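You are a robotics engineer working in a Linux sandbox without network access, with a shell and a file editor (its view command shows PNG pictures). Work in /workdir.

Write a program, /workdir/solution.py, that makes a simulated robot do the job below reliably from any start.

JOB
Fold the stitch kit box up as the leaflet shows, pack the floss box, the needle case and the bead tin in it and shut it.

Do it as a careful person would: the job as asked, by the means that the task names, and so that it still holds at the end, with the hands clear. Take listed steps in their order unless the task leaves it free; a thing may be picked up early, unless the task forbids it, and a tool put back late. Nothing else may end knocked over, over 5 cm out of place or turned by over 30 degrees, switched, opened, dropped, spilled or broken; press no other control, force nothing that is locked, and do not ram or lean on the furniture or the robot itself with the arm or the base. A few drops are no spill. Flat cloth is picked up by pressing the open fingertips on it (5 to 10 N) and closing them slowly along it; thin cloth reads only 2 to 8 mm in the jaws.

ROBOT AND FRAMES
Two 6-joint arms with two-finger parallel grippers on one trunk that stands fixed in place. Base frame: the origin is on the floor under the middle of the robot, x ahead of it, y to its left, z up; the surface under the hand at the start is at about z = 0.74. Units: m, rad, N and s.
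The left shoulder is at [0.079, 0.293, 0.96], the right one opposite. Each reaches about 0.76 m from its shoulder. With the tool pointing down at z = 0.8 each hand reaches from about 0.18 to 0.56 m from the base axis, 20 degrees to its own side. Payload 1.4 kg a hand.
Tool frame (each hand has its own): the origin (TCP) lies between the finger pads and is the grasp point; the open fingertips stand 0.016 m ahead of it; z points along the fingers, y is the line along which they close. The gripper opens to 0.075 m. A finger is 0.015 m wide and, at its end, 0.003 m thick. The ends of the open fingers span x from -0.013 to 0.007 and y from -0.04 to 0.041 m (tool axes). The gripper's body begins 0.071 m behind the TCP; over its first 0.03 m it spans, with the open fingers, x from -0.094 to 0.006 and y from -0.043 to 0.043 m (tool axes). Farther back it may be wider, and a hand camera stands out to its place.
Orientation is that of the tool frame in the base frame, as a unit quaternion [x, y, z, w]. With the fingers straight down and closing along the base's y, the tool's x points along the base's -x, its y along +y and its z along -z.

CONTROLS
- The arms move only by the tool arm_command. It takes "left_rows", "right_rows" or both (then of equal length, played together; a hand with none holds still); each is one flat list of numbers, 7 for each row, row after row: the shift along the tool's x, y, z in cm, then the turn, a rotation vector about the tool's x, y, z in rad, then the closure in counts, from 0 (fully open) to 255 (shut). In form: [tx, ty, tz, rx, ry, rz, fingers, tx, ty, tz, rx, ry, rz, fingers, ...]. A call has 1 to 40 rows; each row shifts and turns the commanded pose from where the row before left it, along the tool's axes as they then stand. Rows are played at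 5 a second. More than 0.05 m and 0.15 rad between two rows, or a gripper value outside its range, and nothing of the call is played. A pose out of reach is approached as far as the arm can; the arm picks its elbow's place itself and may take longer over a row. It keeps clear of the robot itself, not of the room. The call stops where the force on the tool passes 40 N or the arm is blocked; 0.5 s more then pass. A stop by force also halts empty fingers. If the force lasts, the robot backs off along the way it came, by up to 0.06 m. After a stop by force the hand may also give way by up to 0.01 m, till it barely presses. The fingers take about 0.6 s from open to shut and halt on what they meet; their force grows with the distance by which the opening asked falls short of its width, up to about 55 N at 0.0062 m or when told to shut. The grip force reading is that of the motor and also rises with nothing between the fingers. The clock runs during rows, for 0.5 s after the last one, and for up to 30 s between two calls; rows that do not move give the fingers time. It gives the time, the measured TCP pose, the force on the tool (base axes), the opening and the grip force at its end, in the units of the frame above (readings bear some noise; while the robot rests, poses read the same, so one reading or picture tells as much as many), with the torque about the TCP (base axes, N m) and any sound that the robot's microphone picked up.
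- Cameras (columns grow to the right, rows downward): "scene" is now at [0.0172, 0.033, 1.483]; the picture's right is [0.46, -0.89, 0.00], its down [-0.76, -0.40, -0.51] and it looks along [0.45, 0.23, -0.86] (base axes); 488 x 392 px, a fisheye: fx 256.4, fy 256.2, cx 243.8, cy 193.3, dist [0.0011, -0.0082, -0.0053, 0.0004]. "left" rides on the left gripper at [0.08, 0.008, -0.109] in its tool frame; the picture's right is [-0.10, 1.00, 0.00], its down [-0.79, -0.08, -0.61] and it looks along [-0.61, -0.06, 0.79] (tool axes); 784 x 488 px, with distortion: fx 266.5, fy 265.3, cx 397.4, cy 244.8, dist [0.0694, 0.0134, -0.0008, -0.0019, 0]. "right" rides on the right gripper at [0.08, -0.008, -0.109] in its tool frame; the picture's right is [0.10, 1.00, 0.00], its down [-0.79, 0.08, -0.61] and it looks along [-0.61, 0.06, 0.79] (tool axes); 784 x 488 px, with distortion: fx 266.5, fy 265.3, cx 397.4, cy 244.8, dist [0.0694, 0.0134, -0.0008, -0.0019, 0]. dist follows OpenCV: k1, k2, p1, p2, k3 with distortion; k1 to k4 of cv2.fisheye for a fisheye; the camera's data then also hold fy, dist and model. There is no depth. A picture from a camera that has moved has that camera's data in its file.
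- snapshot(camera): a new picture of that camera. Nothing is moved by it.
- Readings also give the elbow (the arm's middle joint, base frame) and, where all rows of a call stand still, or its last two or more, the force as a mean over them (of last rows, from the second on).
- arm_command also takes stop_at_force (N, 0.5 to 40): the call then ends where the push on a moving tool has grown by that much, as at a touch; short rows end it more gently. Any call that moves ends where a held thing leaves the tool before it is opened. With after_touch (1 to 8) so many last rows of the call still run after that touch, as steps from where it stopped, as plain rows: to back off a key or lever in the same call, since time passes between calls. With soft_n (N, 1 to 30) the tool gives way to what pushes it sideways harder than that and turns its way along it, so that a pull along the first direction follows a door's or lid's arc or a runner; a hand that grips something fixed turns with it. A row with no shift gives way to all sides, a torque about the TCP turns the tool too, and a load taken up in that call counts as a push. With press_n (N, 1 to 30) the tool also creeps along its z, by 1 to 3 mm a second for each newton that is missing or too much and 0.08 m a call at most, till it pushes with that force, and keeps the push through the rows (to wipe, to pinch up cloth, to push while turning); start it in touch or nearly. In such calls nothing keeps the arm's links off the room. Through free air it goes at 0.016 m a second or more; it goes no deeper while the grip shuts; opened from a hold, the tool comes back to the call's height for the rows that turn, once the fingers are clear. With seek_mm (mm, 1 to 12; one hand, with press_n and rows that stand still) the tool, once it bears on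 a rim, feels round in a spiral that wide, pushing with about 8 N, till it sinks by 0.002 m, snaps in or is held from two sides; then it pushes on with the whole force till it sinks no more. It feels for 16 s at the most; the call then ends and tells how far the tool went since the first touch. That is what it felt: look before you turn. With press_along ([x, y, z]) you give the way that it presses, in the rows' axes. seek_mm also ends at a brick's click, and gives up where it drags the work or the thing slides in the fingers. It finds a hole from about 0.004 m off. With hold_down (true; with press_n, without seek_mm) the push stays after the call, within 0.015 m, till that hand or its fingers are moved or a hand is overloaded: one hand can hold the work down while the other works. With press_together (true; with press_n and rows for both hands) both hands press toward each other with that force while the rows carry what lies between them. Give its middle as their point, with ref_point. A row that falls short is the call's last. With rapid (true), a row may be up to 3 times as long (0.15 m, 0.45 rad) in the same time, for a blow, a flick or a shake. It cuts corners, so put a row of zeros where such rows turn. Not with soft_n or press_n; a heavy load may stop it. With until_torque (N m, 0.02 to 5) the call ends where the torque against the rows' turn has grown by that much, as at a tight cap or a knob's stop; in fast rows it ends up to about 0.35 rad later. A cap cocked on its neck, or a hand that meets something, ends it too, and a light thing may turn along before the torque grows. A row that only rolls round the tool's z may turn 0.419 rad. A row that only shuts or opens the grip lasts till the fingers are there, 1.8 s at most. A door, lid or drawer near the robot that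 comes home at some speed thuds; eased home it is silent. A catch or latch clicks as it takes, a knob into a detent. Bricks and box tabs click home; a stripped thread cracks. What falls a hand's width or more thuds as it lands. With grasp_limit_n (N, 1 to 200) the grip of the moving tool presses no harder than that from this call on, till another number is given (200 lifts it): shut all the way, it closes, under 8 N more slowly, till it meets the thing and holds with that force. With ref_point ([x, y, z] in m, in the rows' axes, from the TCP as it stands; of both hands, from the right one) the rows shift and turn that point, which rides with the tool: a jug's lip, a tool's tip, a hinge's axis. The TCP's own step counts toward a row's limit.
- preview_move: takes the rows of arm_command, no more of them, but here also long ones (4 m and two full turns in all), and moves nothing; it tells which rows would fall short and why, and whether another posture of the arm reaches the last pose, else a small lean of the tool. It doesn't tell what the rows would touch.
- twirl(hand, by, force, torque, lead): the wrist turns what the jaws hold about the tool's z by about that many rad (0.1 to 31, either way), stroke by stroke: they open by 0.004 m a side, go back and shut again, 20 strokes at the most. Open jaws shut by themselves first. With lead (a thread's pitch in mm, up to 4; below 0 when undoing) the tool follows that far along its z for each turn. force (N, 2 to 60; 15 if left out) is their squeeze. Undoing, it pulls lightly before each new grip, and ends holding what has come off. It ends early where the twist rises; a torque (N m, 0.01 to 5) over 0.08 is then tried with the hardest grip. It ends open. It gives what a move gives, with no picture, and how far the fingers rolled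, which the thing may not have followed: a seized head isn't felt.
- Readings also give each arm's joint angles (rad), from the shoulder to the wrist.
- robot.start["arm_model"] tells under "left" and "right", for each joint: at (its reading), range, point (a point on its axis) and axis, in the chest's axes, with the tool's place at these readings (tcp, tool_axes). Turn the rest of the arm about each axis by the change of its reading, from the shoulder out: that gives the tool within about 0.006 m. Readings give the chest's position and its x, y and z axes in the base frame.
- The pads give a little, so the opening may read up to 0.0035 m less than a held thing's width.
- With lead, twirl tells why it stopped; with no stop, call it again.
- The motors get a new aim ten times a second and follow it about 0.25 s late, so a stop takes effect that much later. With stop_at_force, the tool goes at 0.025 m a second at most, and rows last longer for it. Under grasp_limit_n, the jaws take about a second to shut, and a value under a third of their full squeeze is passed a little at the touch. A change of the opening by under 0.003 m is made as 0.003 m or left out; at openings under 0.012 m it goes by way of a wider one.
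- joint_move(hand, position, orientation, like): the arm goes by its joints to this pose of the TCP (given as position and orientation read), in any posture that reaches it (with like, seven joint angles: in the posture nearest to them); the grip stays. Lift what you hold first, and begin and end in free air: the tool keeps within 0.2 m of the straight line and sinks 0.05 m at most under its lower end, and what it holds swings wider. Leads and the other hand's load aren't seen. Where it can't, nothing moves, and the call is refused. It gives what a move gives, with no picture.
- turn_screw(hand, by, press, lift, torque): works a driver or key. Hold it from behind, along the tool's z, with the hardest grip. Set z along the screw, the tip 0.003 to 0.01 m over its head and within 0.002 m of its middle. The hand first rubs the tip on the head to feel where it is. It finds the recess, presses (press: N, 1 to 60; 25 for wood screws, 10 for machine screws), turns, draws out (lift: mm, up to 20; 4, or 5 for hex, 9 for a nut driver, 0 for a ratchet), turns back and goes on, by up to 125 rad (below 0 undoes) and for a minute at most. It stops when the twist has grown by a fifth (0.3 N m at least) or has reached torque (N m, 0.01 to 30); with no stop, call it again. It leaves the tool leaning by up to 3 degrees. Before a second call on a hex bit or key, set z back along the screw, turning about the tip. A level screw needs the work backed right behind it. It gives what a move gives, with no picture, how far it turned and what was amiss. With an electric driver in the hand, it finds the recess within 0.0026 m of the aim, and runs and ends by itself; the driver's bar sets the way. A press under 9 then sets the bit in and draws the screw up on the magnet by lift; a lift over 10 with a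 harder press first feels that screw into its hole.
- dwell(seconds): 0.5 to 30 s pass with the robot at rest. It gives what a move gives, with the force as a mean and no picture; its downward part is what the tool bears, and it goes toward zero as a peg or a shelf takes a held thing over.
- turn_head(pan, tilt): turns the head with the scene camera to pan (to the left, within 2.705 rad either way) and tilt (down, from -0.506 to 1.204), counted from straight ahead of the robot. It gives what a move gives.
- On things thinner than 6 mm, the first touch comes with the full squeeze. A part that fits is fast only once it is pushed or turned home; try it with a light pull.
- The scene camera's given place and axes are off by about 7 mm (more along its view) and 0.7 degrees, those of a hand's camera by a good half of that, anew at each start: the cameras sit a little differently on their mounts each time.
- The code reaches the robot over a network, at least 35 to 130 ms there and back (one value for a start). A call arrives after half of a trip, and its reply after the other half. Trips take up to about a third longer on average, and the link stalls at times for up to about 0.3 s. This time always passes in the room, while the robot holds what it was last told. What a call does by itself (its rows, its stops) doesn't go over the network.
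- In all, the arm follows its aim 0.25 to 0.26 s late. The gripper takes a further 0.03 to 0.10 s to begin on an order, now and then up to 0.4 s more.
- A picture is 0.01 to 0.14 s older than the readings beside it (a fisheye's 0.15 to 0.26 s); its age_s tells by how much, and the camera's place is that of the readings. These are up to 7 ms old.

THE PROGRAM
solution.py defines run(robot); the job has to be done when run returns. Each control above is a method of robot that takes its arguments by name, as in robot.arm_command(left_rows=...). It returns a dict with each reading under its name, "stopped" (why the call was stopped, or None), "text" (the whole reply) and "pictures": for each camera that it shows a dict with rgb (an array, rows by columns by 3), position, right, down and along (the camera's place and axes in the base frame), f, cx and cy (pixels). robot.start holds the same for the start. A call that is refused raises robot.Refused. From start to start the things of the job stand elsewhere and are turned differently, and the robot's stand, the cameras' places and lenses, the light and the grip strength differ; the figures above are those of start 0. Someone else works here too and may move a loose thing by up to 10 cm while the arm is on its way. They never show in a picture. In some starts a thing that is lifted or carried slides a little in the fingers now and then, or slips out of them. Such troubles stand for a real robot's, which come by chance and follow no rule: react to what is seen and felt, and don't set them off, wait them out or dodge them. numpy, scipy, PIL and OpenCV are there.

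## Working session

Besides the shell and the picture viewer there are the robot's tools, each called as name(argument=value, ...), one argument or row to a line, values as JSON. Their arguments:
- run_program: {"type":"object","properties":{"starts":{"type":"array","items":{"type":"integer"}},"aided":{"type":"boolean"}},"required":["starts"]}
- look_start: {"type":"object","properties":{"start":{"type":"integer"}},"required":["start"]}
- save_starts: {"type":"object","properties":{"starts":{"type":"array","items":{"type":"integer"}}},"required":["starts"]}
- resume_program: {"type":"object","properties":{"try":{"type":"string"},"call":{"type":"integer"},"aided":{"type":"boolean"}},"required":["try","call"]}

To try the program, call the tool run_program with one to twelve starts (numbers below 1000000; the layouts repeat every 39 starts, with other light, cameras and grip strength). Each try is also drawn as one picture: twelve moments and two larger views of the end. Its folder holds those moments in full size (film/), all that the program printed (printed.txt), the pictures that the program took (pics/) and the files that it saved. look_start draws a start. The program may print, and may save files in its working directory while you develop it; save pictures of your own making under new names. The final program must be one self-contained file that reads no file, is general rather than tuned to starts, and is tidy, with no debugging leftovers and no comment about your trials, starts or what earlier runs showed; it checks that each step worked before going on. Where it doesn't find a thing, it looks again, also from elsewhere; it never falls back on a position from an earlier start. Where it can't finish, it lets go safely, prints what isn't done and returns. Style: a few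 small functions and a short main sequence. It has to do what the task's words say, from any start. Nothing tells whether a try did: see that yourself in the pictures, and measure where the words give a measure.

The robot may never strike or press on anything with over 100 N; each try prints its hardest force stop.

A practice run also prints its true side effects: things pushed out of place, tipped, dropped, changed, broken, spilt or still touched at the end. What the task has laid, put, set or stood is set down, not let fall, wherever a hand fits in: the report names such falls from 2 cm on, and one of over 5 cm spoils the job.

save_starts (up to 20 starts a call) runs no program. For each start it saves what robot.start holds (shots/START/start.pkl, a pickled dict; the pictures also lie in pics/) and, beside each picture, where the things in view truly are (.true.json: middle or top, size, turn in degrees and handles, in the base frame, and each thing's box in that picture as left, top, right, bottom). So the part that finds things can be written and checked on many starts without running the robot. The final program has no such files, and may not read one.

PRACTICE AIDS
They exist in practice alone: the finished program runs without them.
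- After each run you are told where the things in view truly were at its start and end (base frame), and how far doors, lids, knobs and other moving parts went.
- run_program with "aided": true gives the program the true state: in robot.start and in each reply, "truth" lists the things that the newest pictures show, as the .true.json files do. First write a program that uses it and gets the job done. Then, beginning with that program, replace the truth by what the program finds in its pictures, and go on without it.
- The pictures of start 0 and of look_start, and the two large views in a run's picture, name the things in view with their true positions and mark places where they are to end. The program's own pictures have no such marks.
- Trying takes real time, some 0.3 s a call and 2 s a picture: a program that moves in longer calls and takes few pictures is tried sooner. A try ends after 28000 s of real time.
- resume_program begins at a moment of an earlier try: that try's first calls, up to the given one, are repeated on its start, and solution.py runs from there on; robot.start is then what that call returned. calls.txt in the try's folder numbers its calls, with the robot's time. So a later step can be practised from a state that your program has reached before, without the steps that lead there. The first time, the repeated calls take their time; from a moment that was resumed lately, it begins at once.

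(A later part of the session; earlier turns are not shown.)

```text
truly, at the start (base frame, m): stitch kit box middle [0.417, 0.144, 0.741], turned -38.0 degrees; floss box middle [0.501, -0.234, 0.75], turned 13.0 degrees; stitch kit box inside top [0.418, 0.145, 0.743], turned -38.0 degrees; needle case middle [0.401, -0.206, 0.748], turned 55.0 degrees; bead tin middle [0.39, -0.119, 0.749], turned -131.0 degrees; stitch kit box left front ear middle [0.27, 0.134, 0.741], turned to -0.0 degrees (shut 90.0, open 0.0); stitch kit box front wall middle [0.359, 0.068, 0.741], turned to -0.0 degrees (shut 90.0, open 0.0); stitch kit box wall top middle [0.342, 0.046, 0.741], turned to -0.0 degrees (shut 90.0, open 0.0); stitch kit box inner wall middle [0.326, 0.025, 0.741], turned to 0.0 degrees (shut 90.0, open 0.0); stitch kit box left side middle [0.329, 0.211, 0.741], turned to 0.0 degrees (shut 90.0, open 0.0); stitch kit box right front ear middle [0.445, -0.001, 0.741], turned to -0.0 degrees (shut 90.0, open 0.0); stitch kit box right side middle [0.505, 0.076, 0.741], turned to 0.0 degrees (shut 90.0, open 0.0); stitch kit box left back ear middle [0.387, 0.286, 0.741], turned to 0.0 degrees (shut 90.0, open 0.0); stitch kit box back wall middle [0.475, 0.22, 0.741], turned to -0.0 degrees (shut 90.0, open 0.0); stitch kit box right back ear middle [0.563, 0.152, 0.741], turned to 0.0 degrees (shut 90.0, open 0.0); stitch kit box left lid wing middle [0.453, 0.355, 0.741], turned to 0.0 degrees (shut 90.0, open 0.0)
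truly, at the end (base frame, m): stitch kit box middle [0.4, -0.013, 0.741], turned 9.0 degrees; stitch kit box inside top [0.399, -0.012, 0.743], turned 9.0 degrees; stitch kit box wall top middle [0.41, -0.081, 0.79], turned to 84.6 degrees (shut 90.0, open 0.0); stitch kit box front wall middle [0.411, -0.084, 0.766], turned to 89.4 degrees (shut 90.0, open 0.0); stitch kit box inner wall middle [0.41, -0.077, 0.767], turned to 94.5 degrees (shut 90.0, open 0.0); stitch kit box lid flap middle [0.409, -0.073, 0.771], turned to 87.3 degrees (shut 90.0, open 0.0); stitch kit box back wall middle [0.388, 0.058, 0.766], turned to 87.4 degrees (shut 90.0, open 0.0); stitch kit box left back ear middle [0.33, 0.045, 0.766], turned to 90.0 degrees (shut 90.0, open 0.0); stitch kit box left side middle [0.314, -0.027, 0.766], turned to 89.7 degrees (shut 90.0, open 0.0); stitch kit box right back ear middle [0.448, 0.063, 0.766], turned to 89.7 degrees (shut 90.0, open 0.0); stitch kit box left lid wing middle [0.318, -0.022, 0.772], turned to 90.0 degrees (shut 90.0, open 0.0); stitch kit box lid middle [0.399, -0.006, 0.79], turned to 92.3 degrees (shut 90.0, open 0.0); stitch kit box right lid wing middle [0.479, 0.003, 0.772], turned to 93.4 degrees (shut 90.0, open 0.0); stitch kit box right side middle [0.485, 0.0, 0.766], turned to 89.8 degrees (shut 90.0, open 0.0)
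truly, parts that move: stitch kit box left front ear turns from 90 (shut) to 0 (open) degrees: -0 at the start, -69.2 to 156.3 on the way, 89.6 at the end; stitch kit box front wall turns from 90 (shut) to 0 (open) degrees: -0 at the start, -0 to 90.5 on the way, 89.4 at the end; stitch kit box wall top turns from 90 (shut) to 0 (open) degrees: -0 at the start, -0 to 97.5 on the way, 84.6 at the end; stitch kit box inner wall turns from 90 (shut) to 0 (open) degrees: 0 at the start, 0 to 109.3 on the way, 94.5 at the end; stitch kit box left side turns from 90 (shut) to 0 (open) degrees: 0 at the start, 0 to 158 on the way, 89.7 at the end; stitch kit box right front ear turns from 90 (shut) to 0 (open) degrees: -0 at the start, -69.2 to 151.7 on the way, 89.6 at the end; stitch kit box right side turns from 90 (shut) to 0 (open) degrees: 0 at the start, 0 to 158 on the way, 89.8 at the end; stitch kit box left back ear turns from 90 (shut) to 0 (open) degrees: 0 at the start, -69.2 to 172 on the way, 90 at the end
The box is folded, packed and shut.

start 2062: the program ran to its end; ended at 839 s after 393 calls; force stops 0; side effects: none; picture: runs/086_start2062/film.png
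truly, at the start (base frame, m): stitch kit box middle [0.414, 0.286, 0.741], turned -1.0 degrees; floss box middle [0.624, -0.072, 0.75], turned 100.0 degrees; stitch kit box inside top [0.414, 0.288, 0.743], turned -1.0 degrees; needle case middle [0.372, -0.207, 0.748], turned -139.0 degrees; bead tin middle [0.49, 0.059, 0.749], turned -122.0 degrees; stitch kit box left side middle [0.304, 0.288, 0.741], turned to 0.0 degrees (shut 90.0, open 0.0); stitch kit box left front ear middle [0.302, 0.191, 0.741], turned to -0.0 degrees (shut 90.0, open 0.0); stitch kit box front wall middle [0.413, 0.19, 0.741], turned to -0.0 degrees (shut 90.0, open 0.0); stitch kit box left back ear middle [0.306, 0.383, 0.741], turned to 0.0 degrees (shut 90.0, open 0.0); stitch kit box wall top middle [0.412, 0.163, 0.741], turned to -0.0 degrees (shut 90.0, open 0.0); stitch kit box inner wall middle [0.411, 0.136, 0.741], turned to 0.0 degrees (shut 90.0, open 0.0); stitch kit box back wall middle [0.416, 0.382, 0.741], turned to -0.0 degrees (shut 90.0, open 0.0); stitch kit box right side middle [0.525, 0.284, 0.741], turned to 0.0 degrees (shut 90.0, open 0.0); stitch kit box right front ear middle [0.523, 0.186, 0.741], turned to -0.0 degrees (shut 90.0, open 0.0); stitch kit box left lid wing middle [0.318, 0.477, 0.741], turned to 0.0 degrees (shut 90.0, open 0.0); stitch kit box lid middle [0.418, 0.472, 0.741], turned to 0.0 degrees (shut 90.0, open 0.0)
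truly, at the end (base frame, m): stitch kit box middle [0.398, -0.012, 0.741], turned 8.0 degrees; stitch kit box inside top [0.397, -0.01, 0.743], turned 8.0 degrees; stitch kit box wall top middle [0.407, -0.08, 0.79], turned to 84.0 degrees (shut 90.0, open 0.0); stitch kit box front wall middle [0.408, -0.083, 0.766], turned to 89.4 degrees (shut 90.0, open 0.0); stitch kit box inner wall middle [0.407, -0.076, 0.767], turned to 95.1 degrees (shut 90.0, open 0.0); stitch kit box lid flap middle [0.406, -0.072, 0.767], turned to 86.0 degrees (shut 90.0, open 0.0); stitch kit box back wall middle [0.387, 0.06, 0.766], turned to 87.6 degrees (shut 90.0, open 0.0); stitch kit box left back ear middle [0.329, 0.047, 0.765], turned to 89.6 degrees (shut 90.0, open 0.0); stitch kit box right back ear middle [0.447, 0.064, 0.766], turned to 91.2 degrees (shut 90.0, open 0.0); stitch kit box left side middle [0.312, -0.024, 0.766], turned to 90.9 degrees (shut 90.0, open 0.0); stitch kit box left lid wing middle [0.316, -0.019, 0.77], turned to 91.7 degrees (shut 90.0, open 0.0); stitch kit box lid middle [0.397, -0.005, 0.788], turned to 93.7 degrees (shut 90.0, open 0.0); stitch kit box right lid wing middle [0.477, 0.004, 0.77], turned to 93.1 degrees (shut 90.0, open 0.0); stitch kit box right side middle [0.483, 0.0, 0.766], turned to 89.7 degrees (shut 90.0, open 0.0); leaflet middle [0.733, 0.308, 0.873], turned -109.0 degrees
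truly, parts that move: stitch kit box left side turns from 90 (shut) to 0 (open) degrees: 0 at the start, 0 to 147 on the way, 90.9 at the end; stitch kit box left front ear turns from 90 (shut) to 0 (open) degrees: -0 at the start, -28.9 to 154.9 on the way, 89.6 at the end; stitch kit box front wall turns from 90 (shut) to 0 (open) degrees: -0 at the start, -0 to 90.6 on the way, 89.4 at the end; stitch kit box left back ear turns from 90 (shut) to 0 (open) degrees: 0 at the start, -28.8 to 172 on the way, 89.6 at the end; stitch kit box wall top turns from 90 (shut) to 0 (open) degrees: -0 at the start, -0 to 95.1 on the way, 84 at the end; stitch kit box inner wall turns from 90 (shut) to 0 (open) degrees: 0 at the start, 0 to 107.9 on the way, 95.1 at the end; stitch kit box back wall turns from 90 (shut) to 0 (open) degrees: -0 at the start, -1 to 90.8 on the way, 87.6 at the end; stitch kit box right side turns from 90 (shut) to 0 (open) degrees: 0 at the start, 0 to 148.1 on the way, 89.7 at the end
Setback (pack the needle case): the needle case is not in the fingers
The box is folded, packed and shut.

start 2065: the program ran to its end; ended at 785 s after 360 calls; force stops 0; side effects: none; picture: runs/086_start2065/film.png
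truly, at the start (base frame, m): stitch kit box middle [0.498, 0.076, 0.741], turned 15.0 degrees; floss box middle [0.533, -0.292, 0.75], turned 137.0 degrees; stitch kit box inside top [0.498, 0.078, 0.743], turned 15.0 degrees; needle case middle [0.345, -0.235, 0.748], turned 118.0 degrees; bead tin middle [0.377, -0.118, 0.749], turned 108.0 degrees; stitch kit box left back ear middle [0.367, 0.14, 0.741], turned to 0.0 degrees (shut 90.0, open 0.0); stitch kit box left side middle [0.391, 0.048, 0.741], turned to 0.0 degrees (shut 90.0, open 0.0); stitch kit box left lid wing middle [0.354, 0.234, 0.741], turned to 0.0 degrees (shut 90.0, open 0.0); stitch kit box left front ear middle [0.416, -0.046, 0.741], turned to -0.0 degrees (shut 90.0, open 0.0); stitch kit box back wall middle [0.474, 0.169, 0.741], turned to -0.0 degrees (shut 90.0, open 0.0); stitch kit box lid middle [0.451, 0.256, 0.741], turned to -0.0 degrees (shut 90.0, open 0.0); stitch kit box front wall middle [0.522, -0.017, 0.741], turned to -0.0 degrees (shut 90.0, open 0.0); stitch kit box wall top middle [0.529, -0.043, 0.741], turned to -0.0 degrees (shut 90.0, open 0.0); stitch kit box inner wall middle [0.536, -0.069, 0.741], turned to 0.0 degrees (shut 90.0, open 0.0); stitch kit box lid flap middle [0.43, 0.339, 0.741], turned to 0.0 degrees (shut 90.0, open 0.0); stitch kit box right back ear middle [0.581, 0.196, 0.741], turned to 0.0 degrees (shut 90.0, open 0.0)
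truly, at the end (base frame, m): stitch kit box middle [0.402, -0.019, 0.741], turned 10.0 degrees; stitch kit box inside top [0.402, -0.017, 0.743], turned 10.0 degrees; stitch kit box wall top middle [0.413, -0.087, 0.79], turned to 84.6 degrees (shut 90.0, open 0.0); stitch kit box front wall middle [0.414, -0.09, 0.766], turned to 89.4 degrees (shut 90.0, open 0.0); stitch kit box inner wall middle [0.413, -0.083, 0.766], turned to 94.5 degrees (shut 90.0, open 0.0); stitch kit box lid flap middle [0.412, -0.078, 0.769], turned to 87.0 degrees (shut 90.0, open 0.0); stitch kit box back wall middle [0.39, 0.053, 0.766], turned to 87.6 degrees (shut 90.0, open 0.0); stitch kit box left back ear middle [0.332, 0.038, 0.765], turned to 91.6 degrees (shut 90.0, open 0.0); stitch kit box right back ear middle [0.449, 0.058, 0.766], turned to 91.4 degrees (shut 90.0, open 0.0); stitch kit box left side middle [0.317, -0.033, 0.766], turned to 90.3 degrees (shut 90.0, open 0.0); stitch kit box left lid wing middle [0.32, -0.029, 0.771], turned to 90.3 degrees (shut 90.0, open 0.0); stitch kit box lid middle [0.401, -0.012, 0.789], turned to 92.7 degrees (shut 90.0, open 0.0); stitch kit box right lid wing middle [0.481, -0.001, 0.771], turned to 93.0 degrees (shut 90.0, open 0.0); stitch kit box right side middle [0.487, -0.004, 0.766], turned to 89.7 degrees (shut 90.0, open 0.0); leaflet middle [0.752, 0.123, 0.873], turned -91.0 degrees
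truly, parts that move: stitch kit box left back ear turns from 90 (shut) to 0 (open) degrees: 0 at the start, -60.8 to 172 on the way, 91.6 at the end; stitch kit box left side turns from 90 (shut) to 0 (open) degrees: 0 at the start, 0 to 155.7 on the way, 90.3 at the end; stitch kit box left lid wing turns from 90 (shut) to 0 (open) degrees: 0 at the start, -1.1 to 151.8 on the way, 90.3 at the end; stitch kit box left front ear turns from 90 (shut) to 0 (open) degrees: -0 at the start, -60.9 to 156.2 on the way, 89.6 at the end; stitch kit box back wall turns from 90 (shut) to 0 (open) degrees: -0 at the start, -1 to 90.8 on the way, 87.6 at the end; stitch kit box lid turns from 90 (shut) to 0 (open) degrees: -0 at the start, -0.5 to 94.3 on the way, 92.7 at the end; stitch kit box front wall turns from 90 (shut) to 0 (open) degrees: -0 at the start, -0 to 90.5 on the way, 89.4 at the end; stitch kit box wall top turns from 90 (shut) to 0 (open) degrees: -0 at the start, -0 to 97.6 on the way, 84.6 at the end
Setback (make room): the bead tin is not in the fingers
The box is folded, packed and shut.

start 2066: the program ran to its end; ended at 850 s after 389 calls; force stops 0; side effects: none; picture: runs/086_start2066/film.png
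truly, at the start (base frame, m): stitch kit box middle [0.498, 0.037, 0.741], turned 7.0 degrees; floss box middle [0.507, -0.214, 0.75], turned -26.0 degrees; stitch kit box inside top [0.497, 0.039, 0.743], turned 7.0 degrees; needle case middle [0.295, -0.19, 0.748], turned -166.0 degrees; bead tin middle [0.403, -0.211, 0.749], turned -12.0 degrees; stitch kit box left back ear middle [0.377, 0.119, 0.741], turned to 0.0 degrees (shut 90.0, open 0.0); stitch kit box left side middle [0.388, 0.024, 0.741], turned to 0.0 degrees (shut 90.0, open 0.0); stitch kit box left lid wing middle [0.376, 0.213, 0.741], turned to 0.0 degrees (shut 90.0, open 0.0); stitch kit box left front ear middle [0.399, -0.073, 0.741], turned to -0.0 degrees (shut 90.0, open 0.0); stitch kit box back wall middle [0.487, 0.132, 0.741], turned to -0.0 degrees (shut 90.0, open 0.0); stitch kit box inner wall middle [0.515, -0.112, 0.741], turned to 0.0 degrees (shut 90.0, open 0.0); stitch kit box lid middle [0.476, 0.222, 0.741], turned to -0.0 degrees (shut 90.0, open 0.0); stitch kit box wall top middle [0.512, -0.085, 0.741], turned to -0.0 degrees (shut 90.0, open 0.0); stitch kit box front wall middle [0.509, -0.058, 0.741], turned to -0.0 degrees (shut 90.0, open 0.0); stitch kit box lid flap middle [0.466, 0.307, 0.741], turned to 0.0 degrees (shut 90.0, open 0.0); stitch kit box right back ear middle [0.596, 0.144, 0.741], turned to 0.0 degrees (shut 90.0, open 0.0)
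truly, at the end (base frame, m): stitch kit box middle [0.403, -0.019, 0.741], turned 8.0 degrees; stitch kit box inside top [0.402, -0.018, 0.743], turned 8.0 degrees; stitch kit box wall top middle [0.412, -0.087, 0.79], turned to 86.4 degrees (shut 90.0, open 0.0); stitch kit box front wall middle [0.412, -0.09, 0.766], turned to 89.4 degrees (shut 90.0, open 0.0); stitch kit box inner wall middle [0.411, -0.083, 0.766], turned to 92.8 degrees (shut 90.0, open 0.0); stitch kit box lid flap middle [0.411, -0.079, 0.771], turned to 87.3 degrees (shut 90.0, open 0.0); stitch kit box back wall middle [0.393, 0.053, 0.766], turned to 87.4 degrees (shut 90.0, open 0.0); stitch kit box left back ear middle [0.335, 0.04, 0.765], turned to 90.0 degrees (shut 90.0, open 0.0); stitch kit box left side middle [0.317, -0.031, 0.766], turned to 90.4 degrees (shut 90.0, open 0.0); stitch kit box left lid wing middle [0.321, -0.026, 0.772], turned to 90.3 degrees (shut 90.0, open 0.0); stitch kit box right back ear middle [0.453, 0.056, 0.766], turned to 89.8 degrees (shut 90.0, open 0.0); stitch kit box lid middle [0.402, -0.012, 0.79], turned to 92.2 degrees (shut 90.0, open 0.0); stitch kit box right lid wing middle [0.483, -0.004, 0.772], turned to 92.7 degrees (shut 90.0, open 0.0); stitch kit box right side middle [0.488, -0.008, 0.766], turned to 89.9 degrees (shut 90.0, open 0.0); leaflet middle [0.75, 0.154, 0.873], turned -93.0 degrees
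truly, parts that move: stitch kit box left back ear turns from 90 (shut) to 0 (open) degrees: 0 at the start, -28.4 to 172 on the way, 90 at the end; stitch kit box left side turns from 90 (shut) to 0 (open) degrees: 0 at the start, 0 to 146.9 on the way, 90.4 at the end; stitch kit box left lid wing turns from 90 (shut) to 0 (open) degrees: 0 at the start, -1.7 to 154.7 on the way, 90.3 at the end; stitch kit box left front ear turns from 90 (shut) to 0 (open) degrees: -0 at the start, -28.4 to 157.8 on the way, 89.6 at the end; stitch kit box back wall turns from 90 (shut) to 0 (open) degrees: -0 at the start, -1 to 90.8 on the way, 87.4 at the end; stitch kit box inner wall turns from 90 (shut) to 0 (open) degrees: 0 at the start, 0 to 108.1 on the way, 92.8 at the end; stitch kit box lid turns from 90 (shut) to 0 (open) degrees: -0 at the start, -0.2 to 92.3 on the way, 92.2 at the end; stitch kit box wall top turns from 90 (shut) to 0 (open) degrees: -0 at the start, -0 to 97.5 on the way, 86.4 at the end
Setback (make room): stopped in row 3 (right hand): the held thing left the tool; the commanded pose is now the measured one
Setback (make room): the needle case is not in the fingers
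The box is folded, packed and shut.
```

```bash
cd /workdir && cmp solution.py my/final_085.py && echo same; wc -l solution.py; ls; ls -d */ | head -50; find . -maxdepth 3 -type d -name '*086*' | head -20
```

```text
same
1433 solution.py
my
old
pics
runs
shots
solution.py
src
start0
my/
old/
pics/
runs/
shots/
src/
start0/
./runs/086_start2051
./runs/086_start2058
./runs/086_start2059
./runs/086_start2047
./runs/086_start2066
./runs/086_start2046
./runs/086_start2065
./runs/086_start2062
./runs/086_start2060
./runs/086_start2045
./runs/086_start2050
./runs/086_start2048
```

```bash
cd /workdir && ls runs/086_start2058 runs/086_start2058/film && python3 - <<'E'
import glob,cv2,numpy as np
tiles=[];ends=[]
for d in sorted(glob.glob('runs/086_start*')):
    p=sorted(glob.glob(d+'/pics/*right.png'))
    im=cv2.imread(p[-4]); im=cv2.rotate(im,cv2.ROTATE_180)
    im=cv2.resize(im,(588,366))
    cv2.putText(im,d[-4:],(8,28),0,0.9,(0,0,255),2); tiles.append(im)
    im=cv2.imread(p[-1]); im=cv2.rotate(im,cv2.ROTATE_180)
    im=cv2.resize(im,(588,366))
    cv2.putText(im,d[-4:],(8,28),0,0.9,(0,0,255),2); ends.append(im)
cv2.imwrite('my/sheet086_packed.png',np.vstack([np.hstack(tiles[i:i+3]) for i in range(0,12,3)]))
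cv2.imwrite('my/sheet086_end.png',np.vstack([np.hstack(ends[i:i+3]) for i in range(0,12,3)]))
E
cat runs/086_start2058/printed.txt; echo ----; cat runs/086_start2048/printed.txt; echo ----; cat runs/086_start2066/printed.txt
```

```text
runs/086_start2058:
calls.txt
film
film.png
pics
printed.txt
solution.py

runs/086_start2058/film:
00_0s.png
01_37s.png
02_94s.png
03_148s.png
04_214s.png
05_350s.png
06_430s.png
07_535s.png
08_600s.png
09_675s.png
10_820s.png
11_865s.png
Setback (make room): the bead tin is not in the fingers
Setback (make room): stopped in row 8 (right hand): the force on the tool passed its limit at 40 N (the readings are from after the stop); the commanded pose is now the measured one
Setback (pack the bead tin): stopped in row 7 (right hand): the held thing left the tool; the commanded pose is now the measured one
The box is folded, packed and shut.
----
Setback (pack the floss box): stopped in row 3 (right hand): the held thing left the tool; the commanded pose is now the measured one
The box is folded, packed and shut.
----
Setback (make room): stopped in row 3 (right hand): the held thing left the tool; the commanded pose is now the measured one
Setback (make room): the needle case is not in the fingers
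The box is folded, packed and shut.
```

View /workdir/my/sheet086_packed.png

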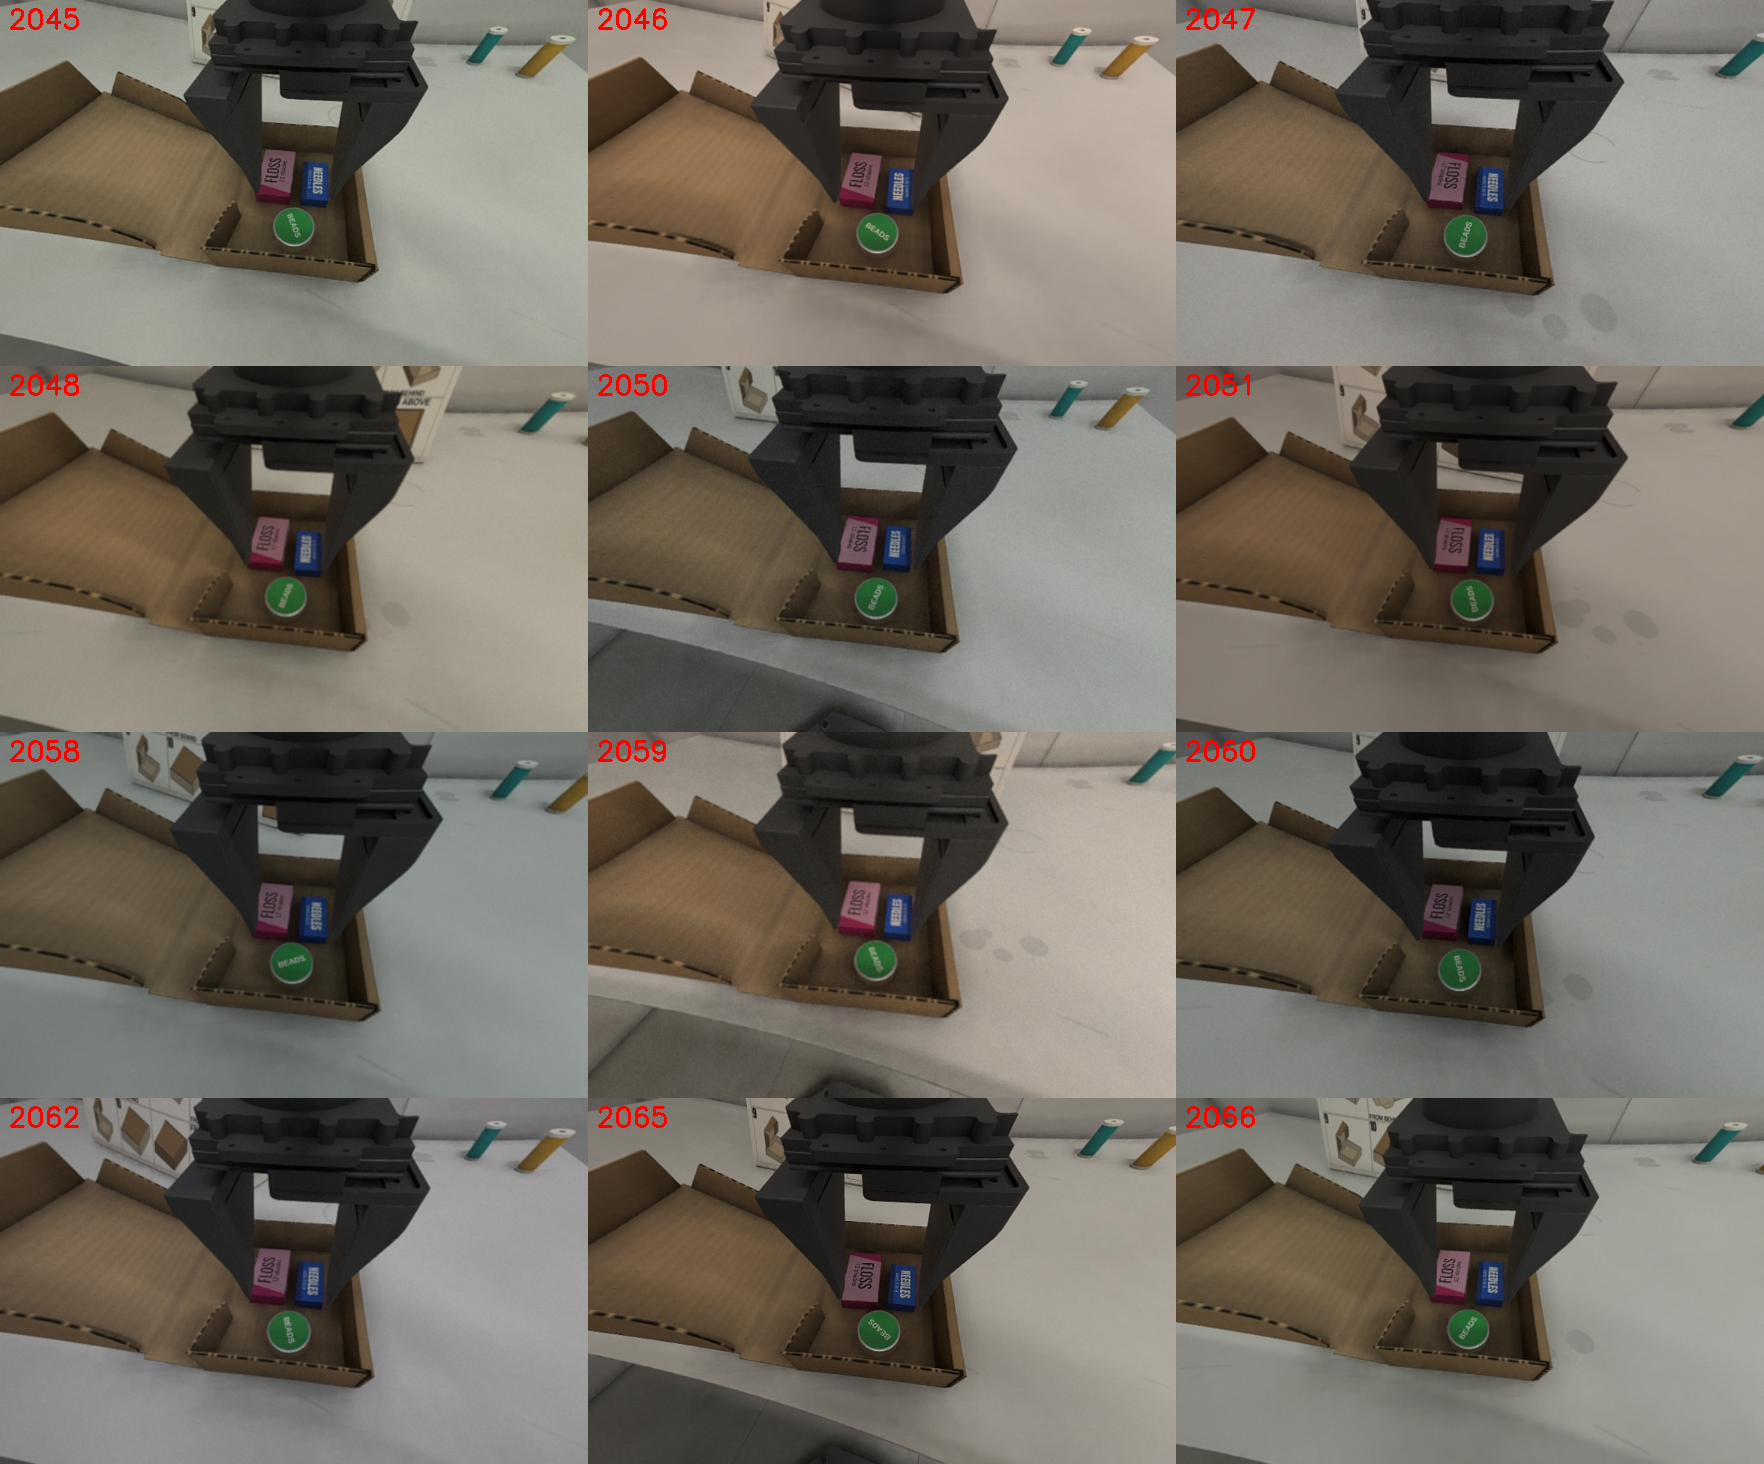

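View /workdir/my/sheet086_end.png

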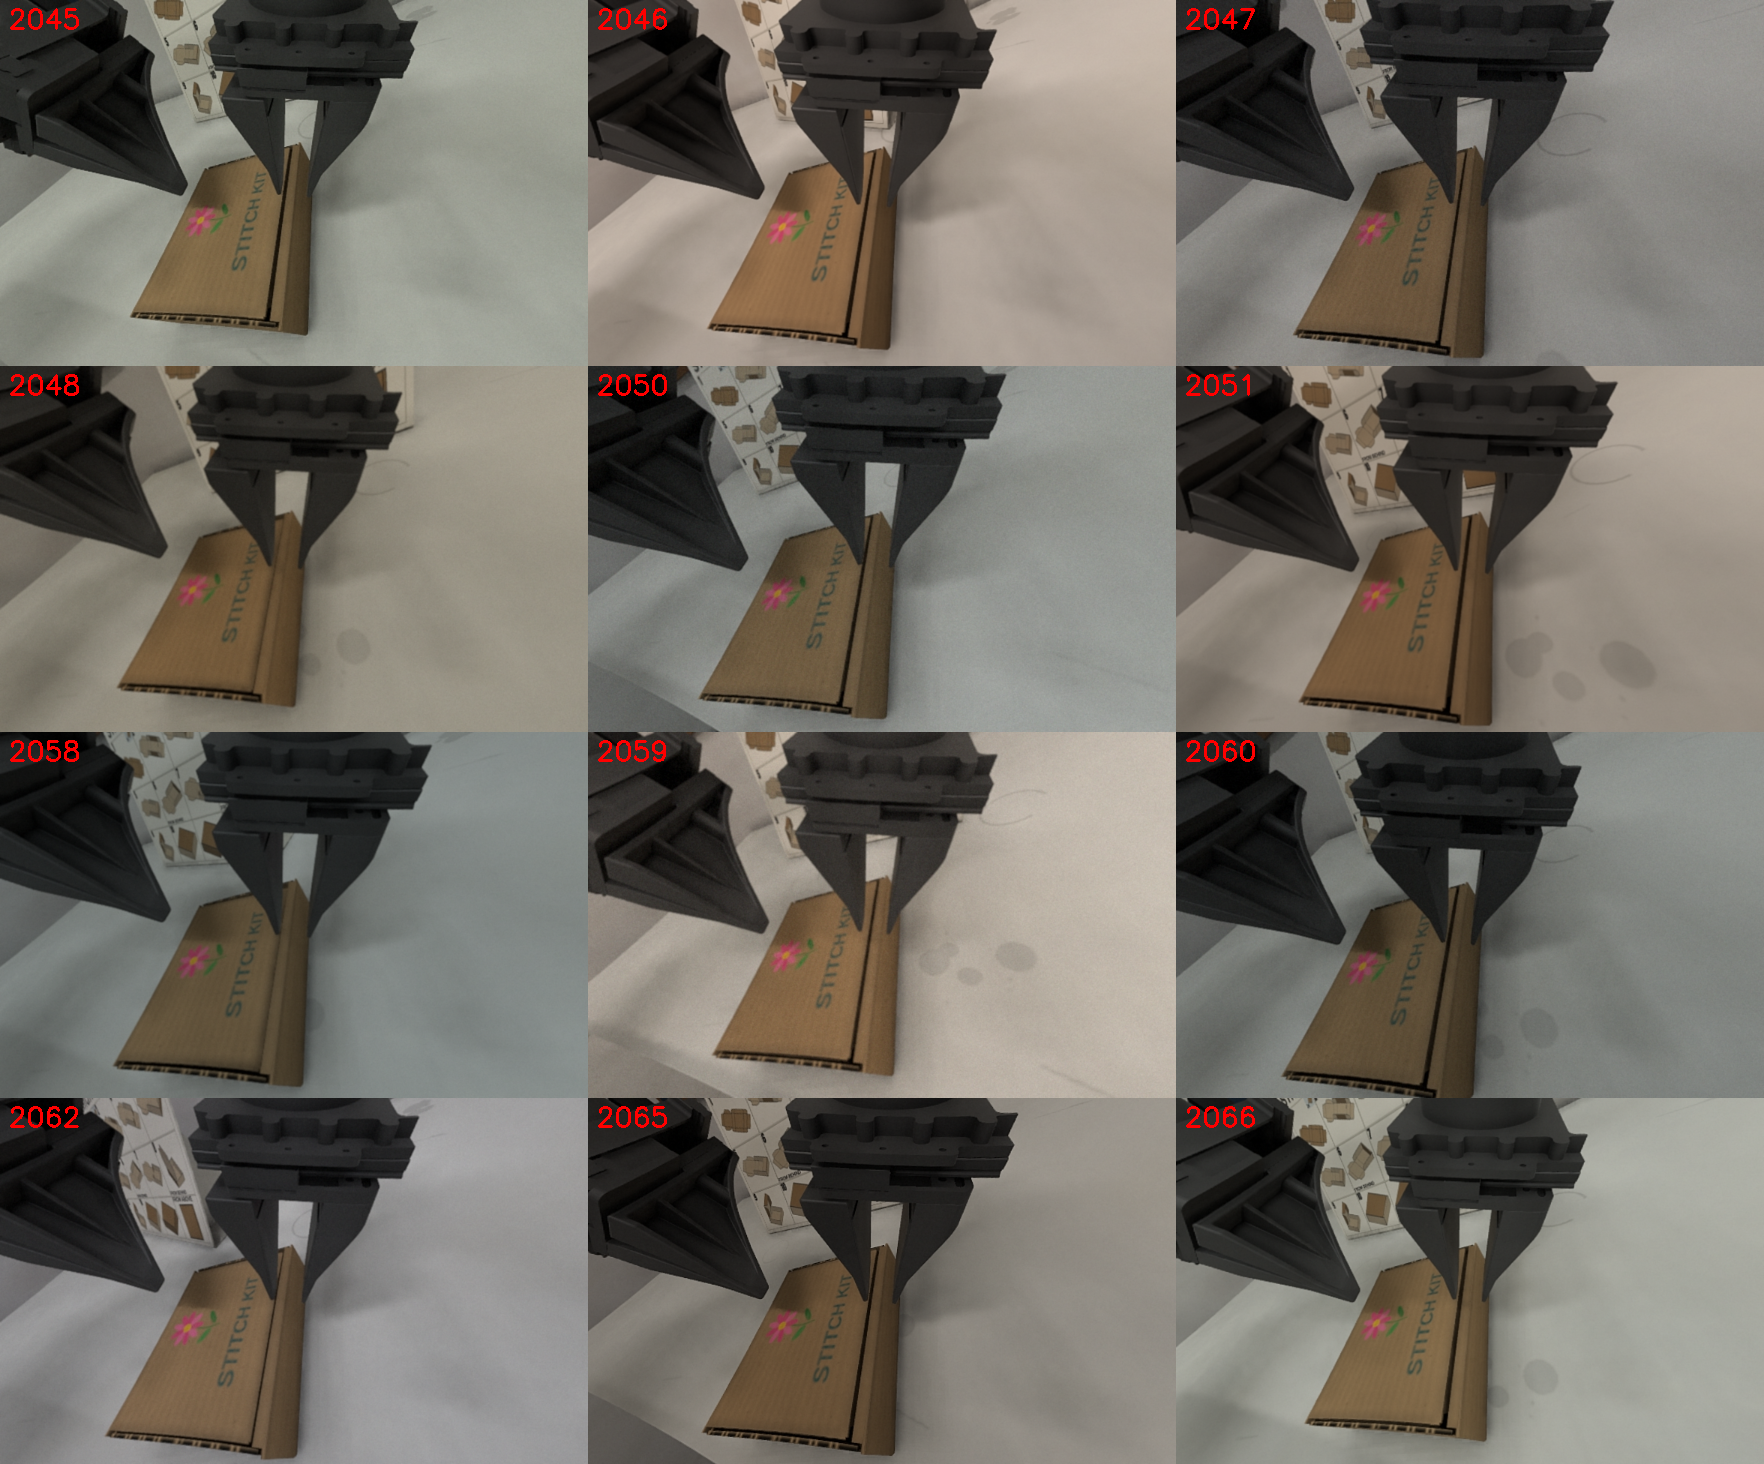

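```bash
cd /workdir && for d in runs/085_start* runs/086_start*; do cmp -s $d/solution.py solution.py || echo "DIFFERENT $d"; sed "s|^|${d##*/}: |" $d/printed.txt | cut -c1-150; echo; done | grep -v '^$'
```

```text
085_start2028: The box is folded, packed and shut.
085_start2030: The box is folded, packed and shut.
085_start2031: The box is folded, packed and shut.
085_start2033: The box is folded, packed and shut.
085_start2034: Setback (make room): the floss box is not where it was
085_start2034: The box is folded, packed and shut.
085_start2036: The box is folded, packed and shut.
085_start2037: The box is folded, packed and shut.
085_start2039: The box is folded, packed and shut.
085_start2040: The box is folded, packed and shut.
085_start2042: The box is folded, packed and shut.
085_start2043: Setback (pack the bead tin): the bead tin is not in the fingers
085_start2043: The box is folded, packed and shut.
085_start2057: The box is folded, packed and shut.
086_start2045: The box is folded, packed and shut.
086_start2046: The box is folded, packed and shut.
086_start2047: The box is folded, packed and shut.
086_start2048: Setback (pack the floss box): stopped in row 3 (right hand): the held thing left the tool; the commanded pose is now the measured one
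086_start2048: The box is folded, packed and shut.
086_start2050: Setback (pack the needle case): the needle case is not in the fingers
086_start2050: The box is folded, packed and shut.
086_start2051: The box is folded, packed and shut.
086_start2058: Setback (make room): the bead tin is not in the fingers
086_start2058: Setback (make room): stopped in row 8 (right hand): the force on the tool passed its limit at 40 N (the readings are from after the sto
086_start2058: Setback (pack the bead tin): stopped in row 7 (right hand): the held thing left the tool; the commanded pose is now the measured one
086_start2058: The box is folded, packed and shut.
086_start2059: The box is folded, packed and shut.
086_start2060: The box is folded, packed and shut.
086_start2062: Setback (pack the needle case): the needle case is not in the fingers
086_start2062: The box is folded, packed and shut.
086_start2065: Setback (make room): the bead tin is not in the fingers
086_start2065: The box is folded, packed and shut.
086_start2066: Setback (make room): stopped in row 3 (right hand): the held thing left the tool; the commanded pose is now the measured one
086_start2066: Setback (make room): the needle case is not in the fingers
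086_start2066: The box is folded, packed and shut.
```

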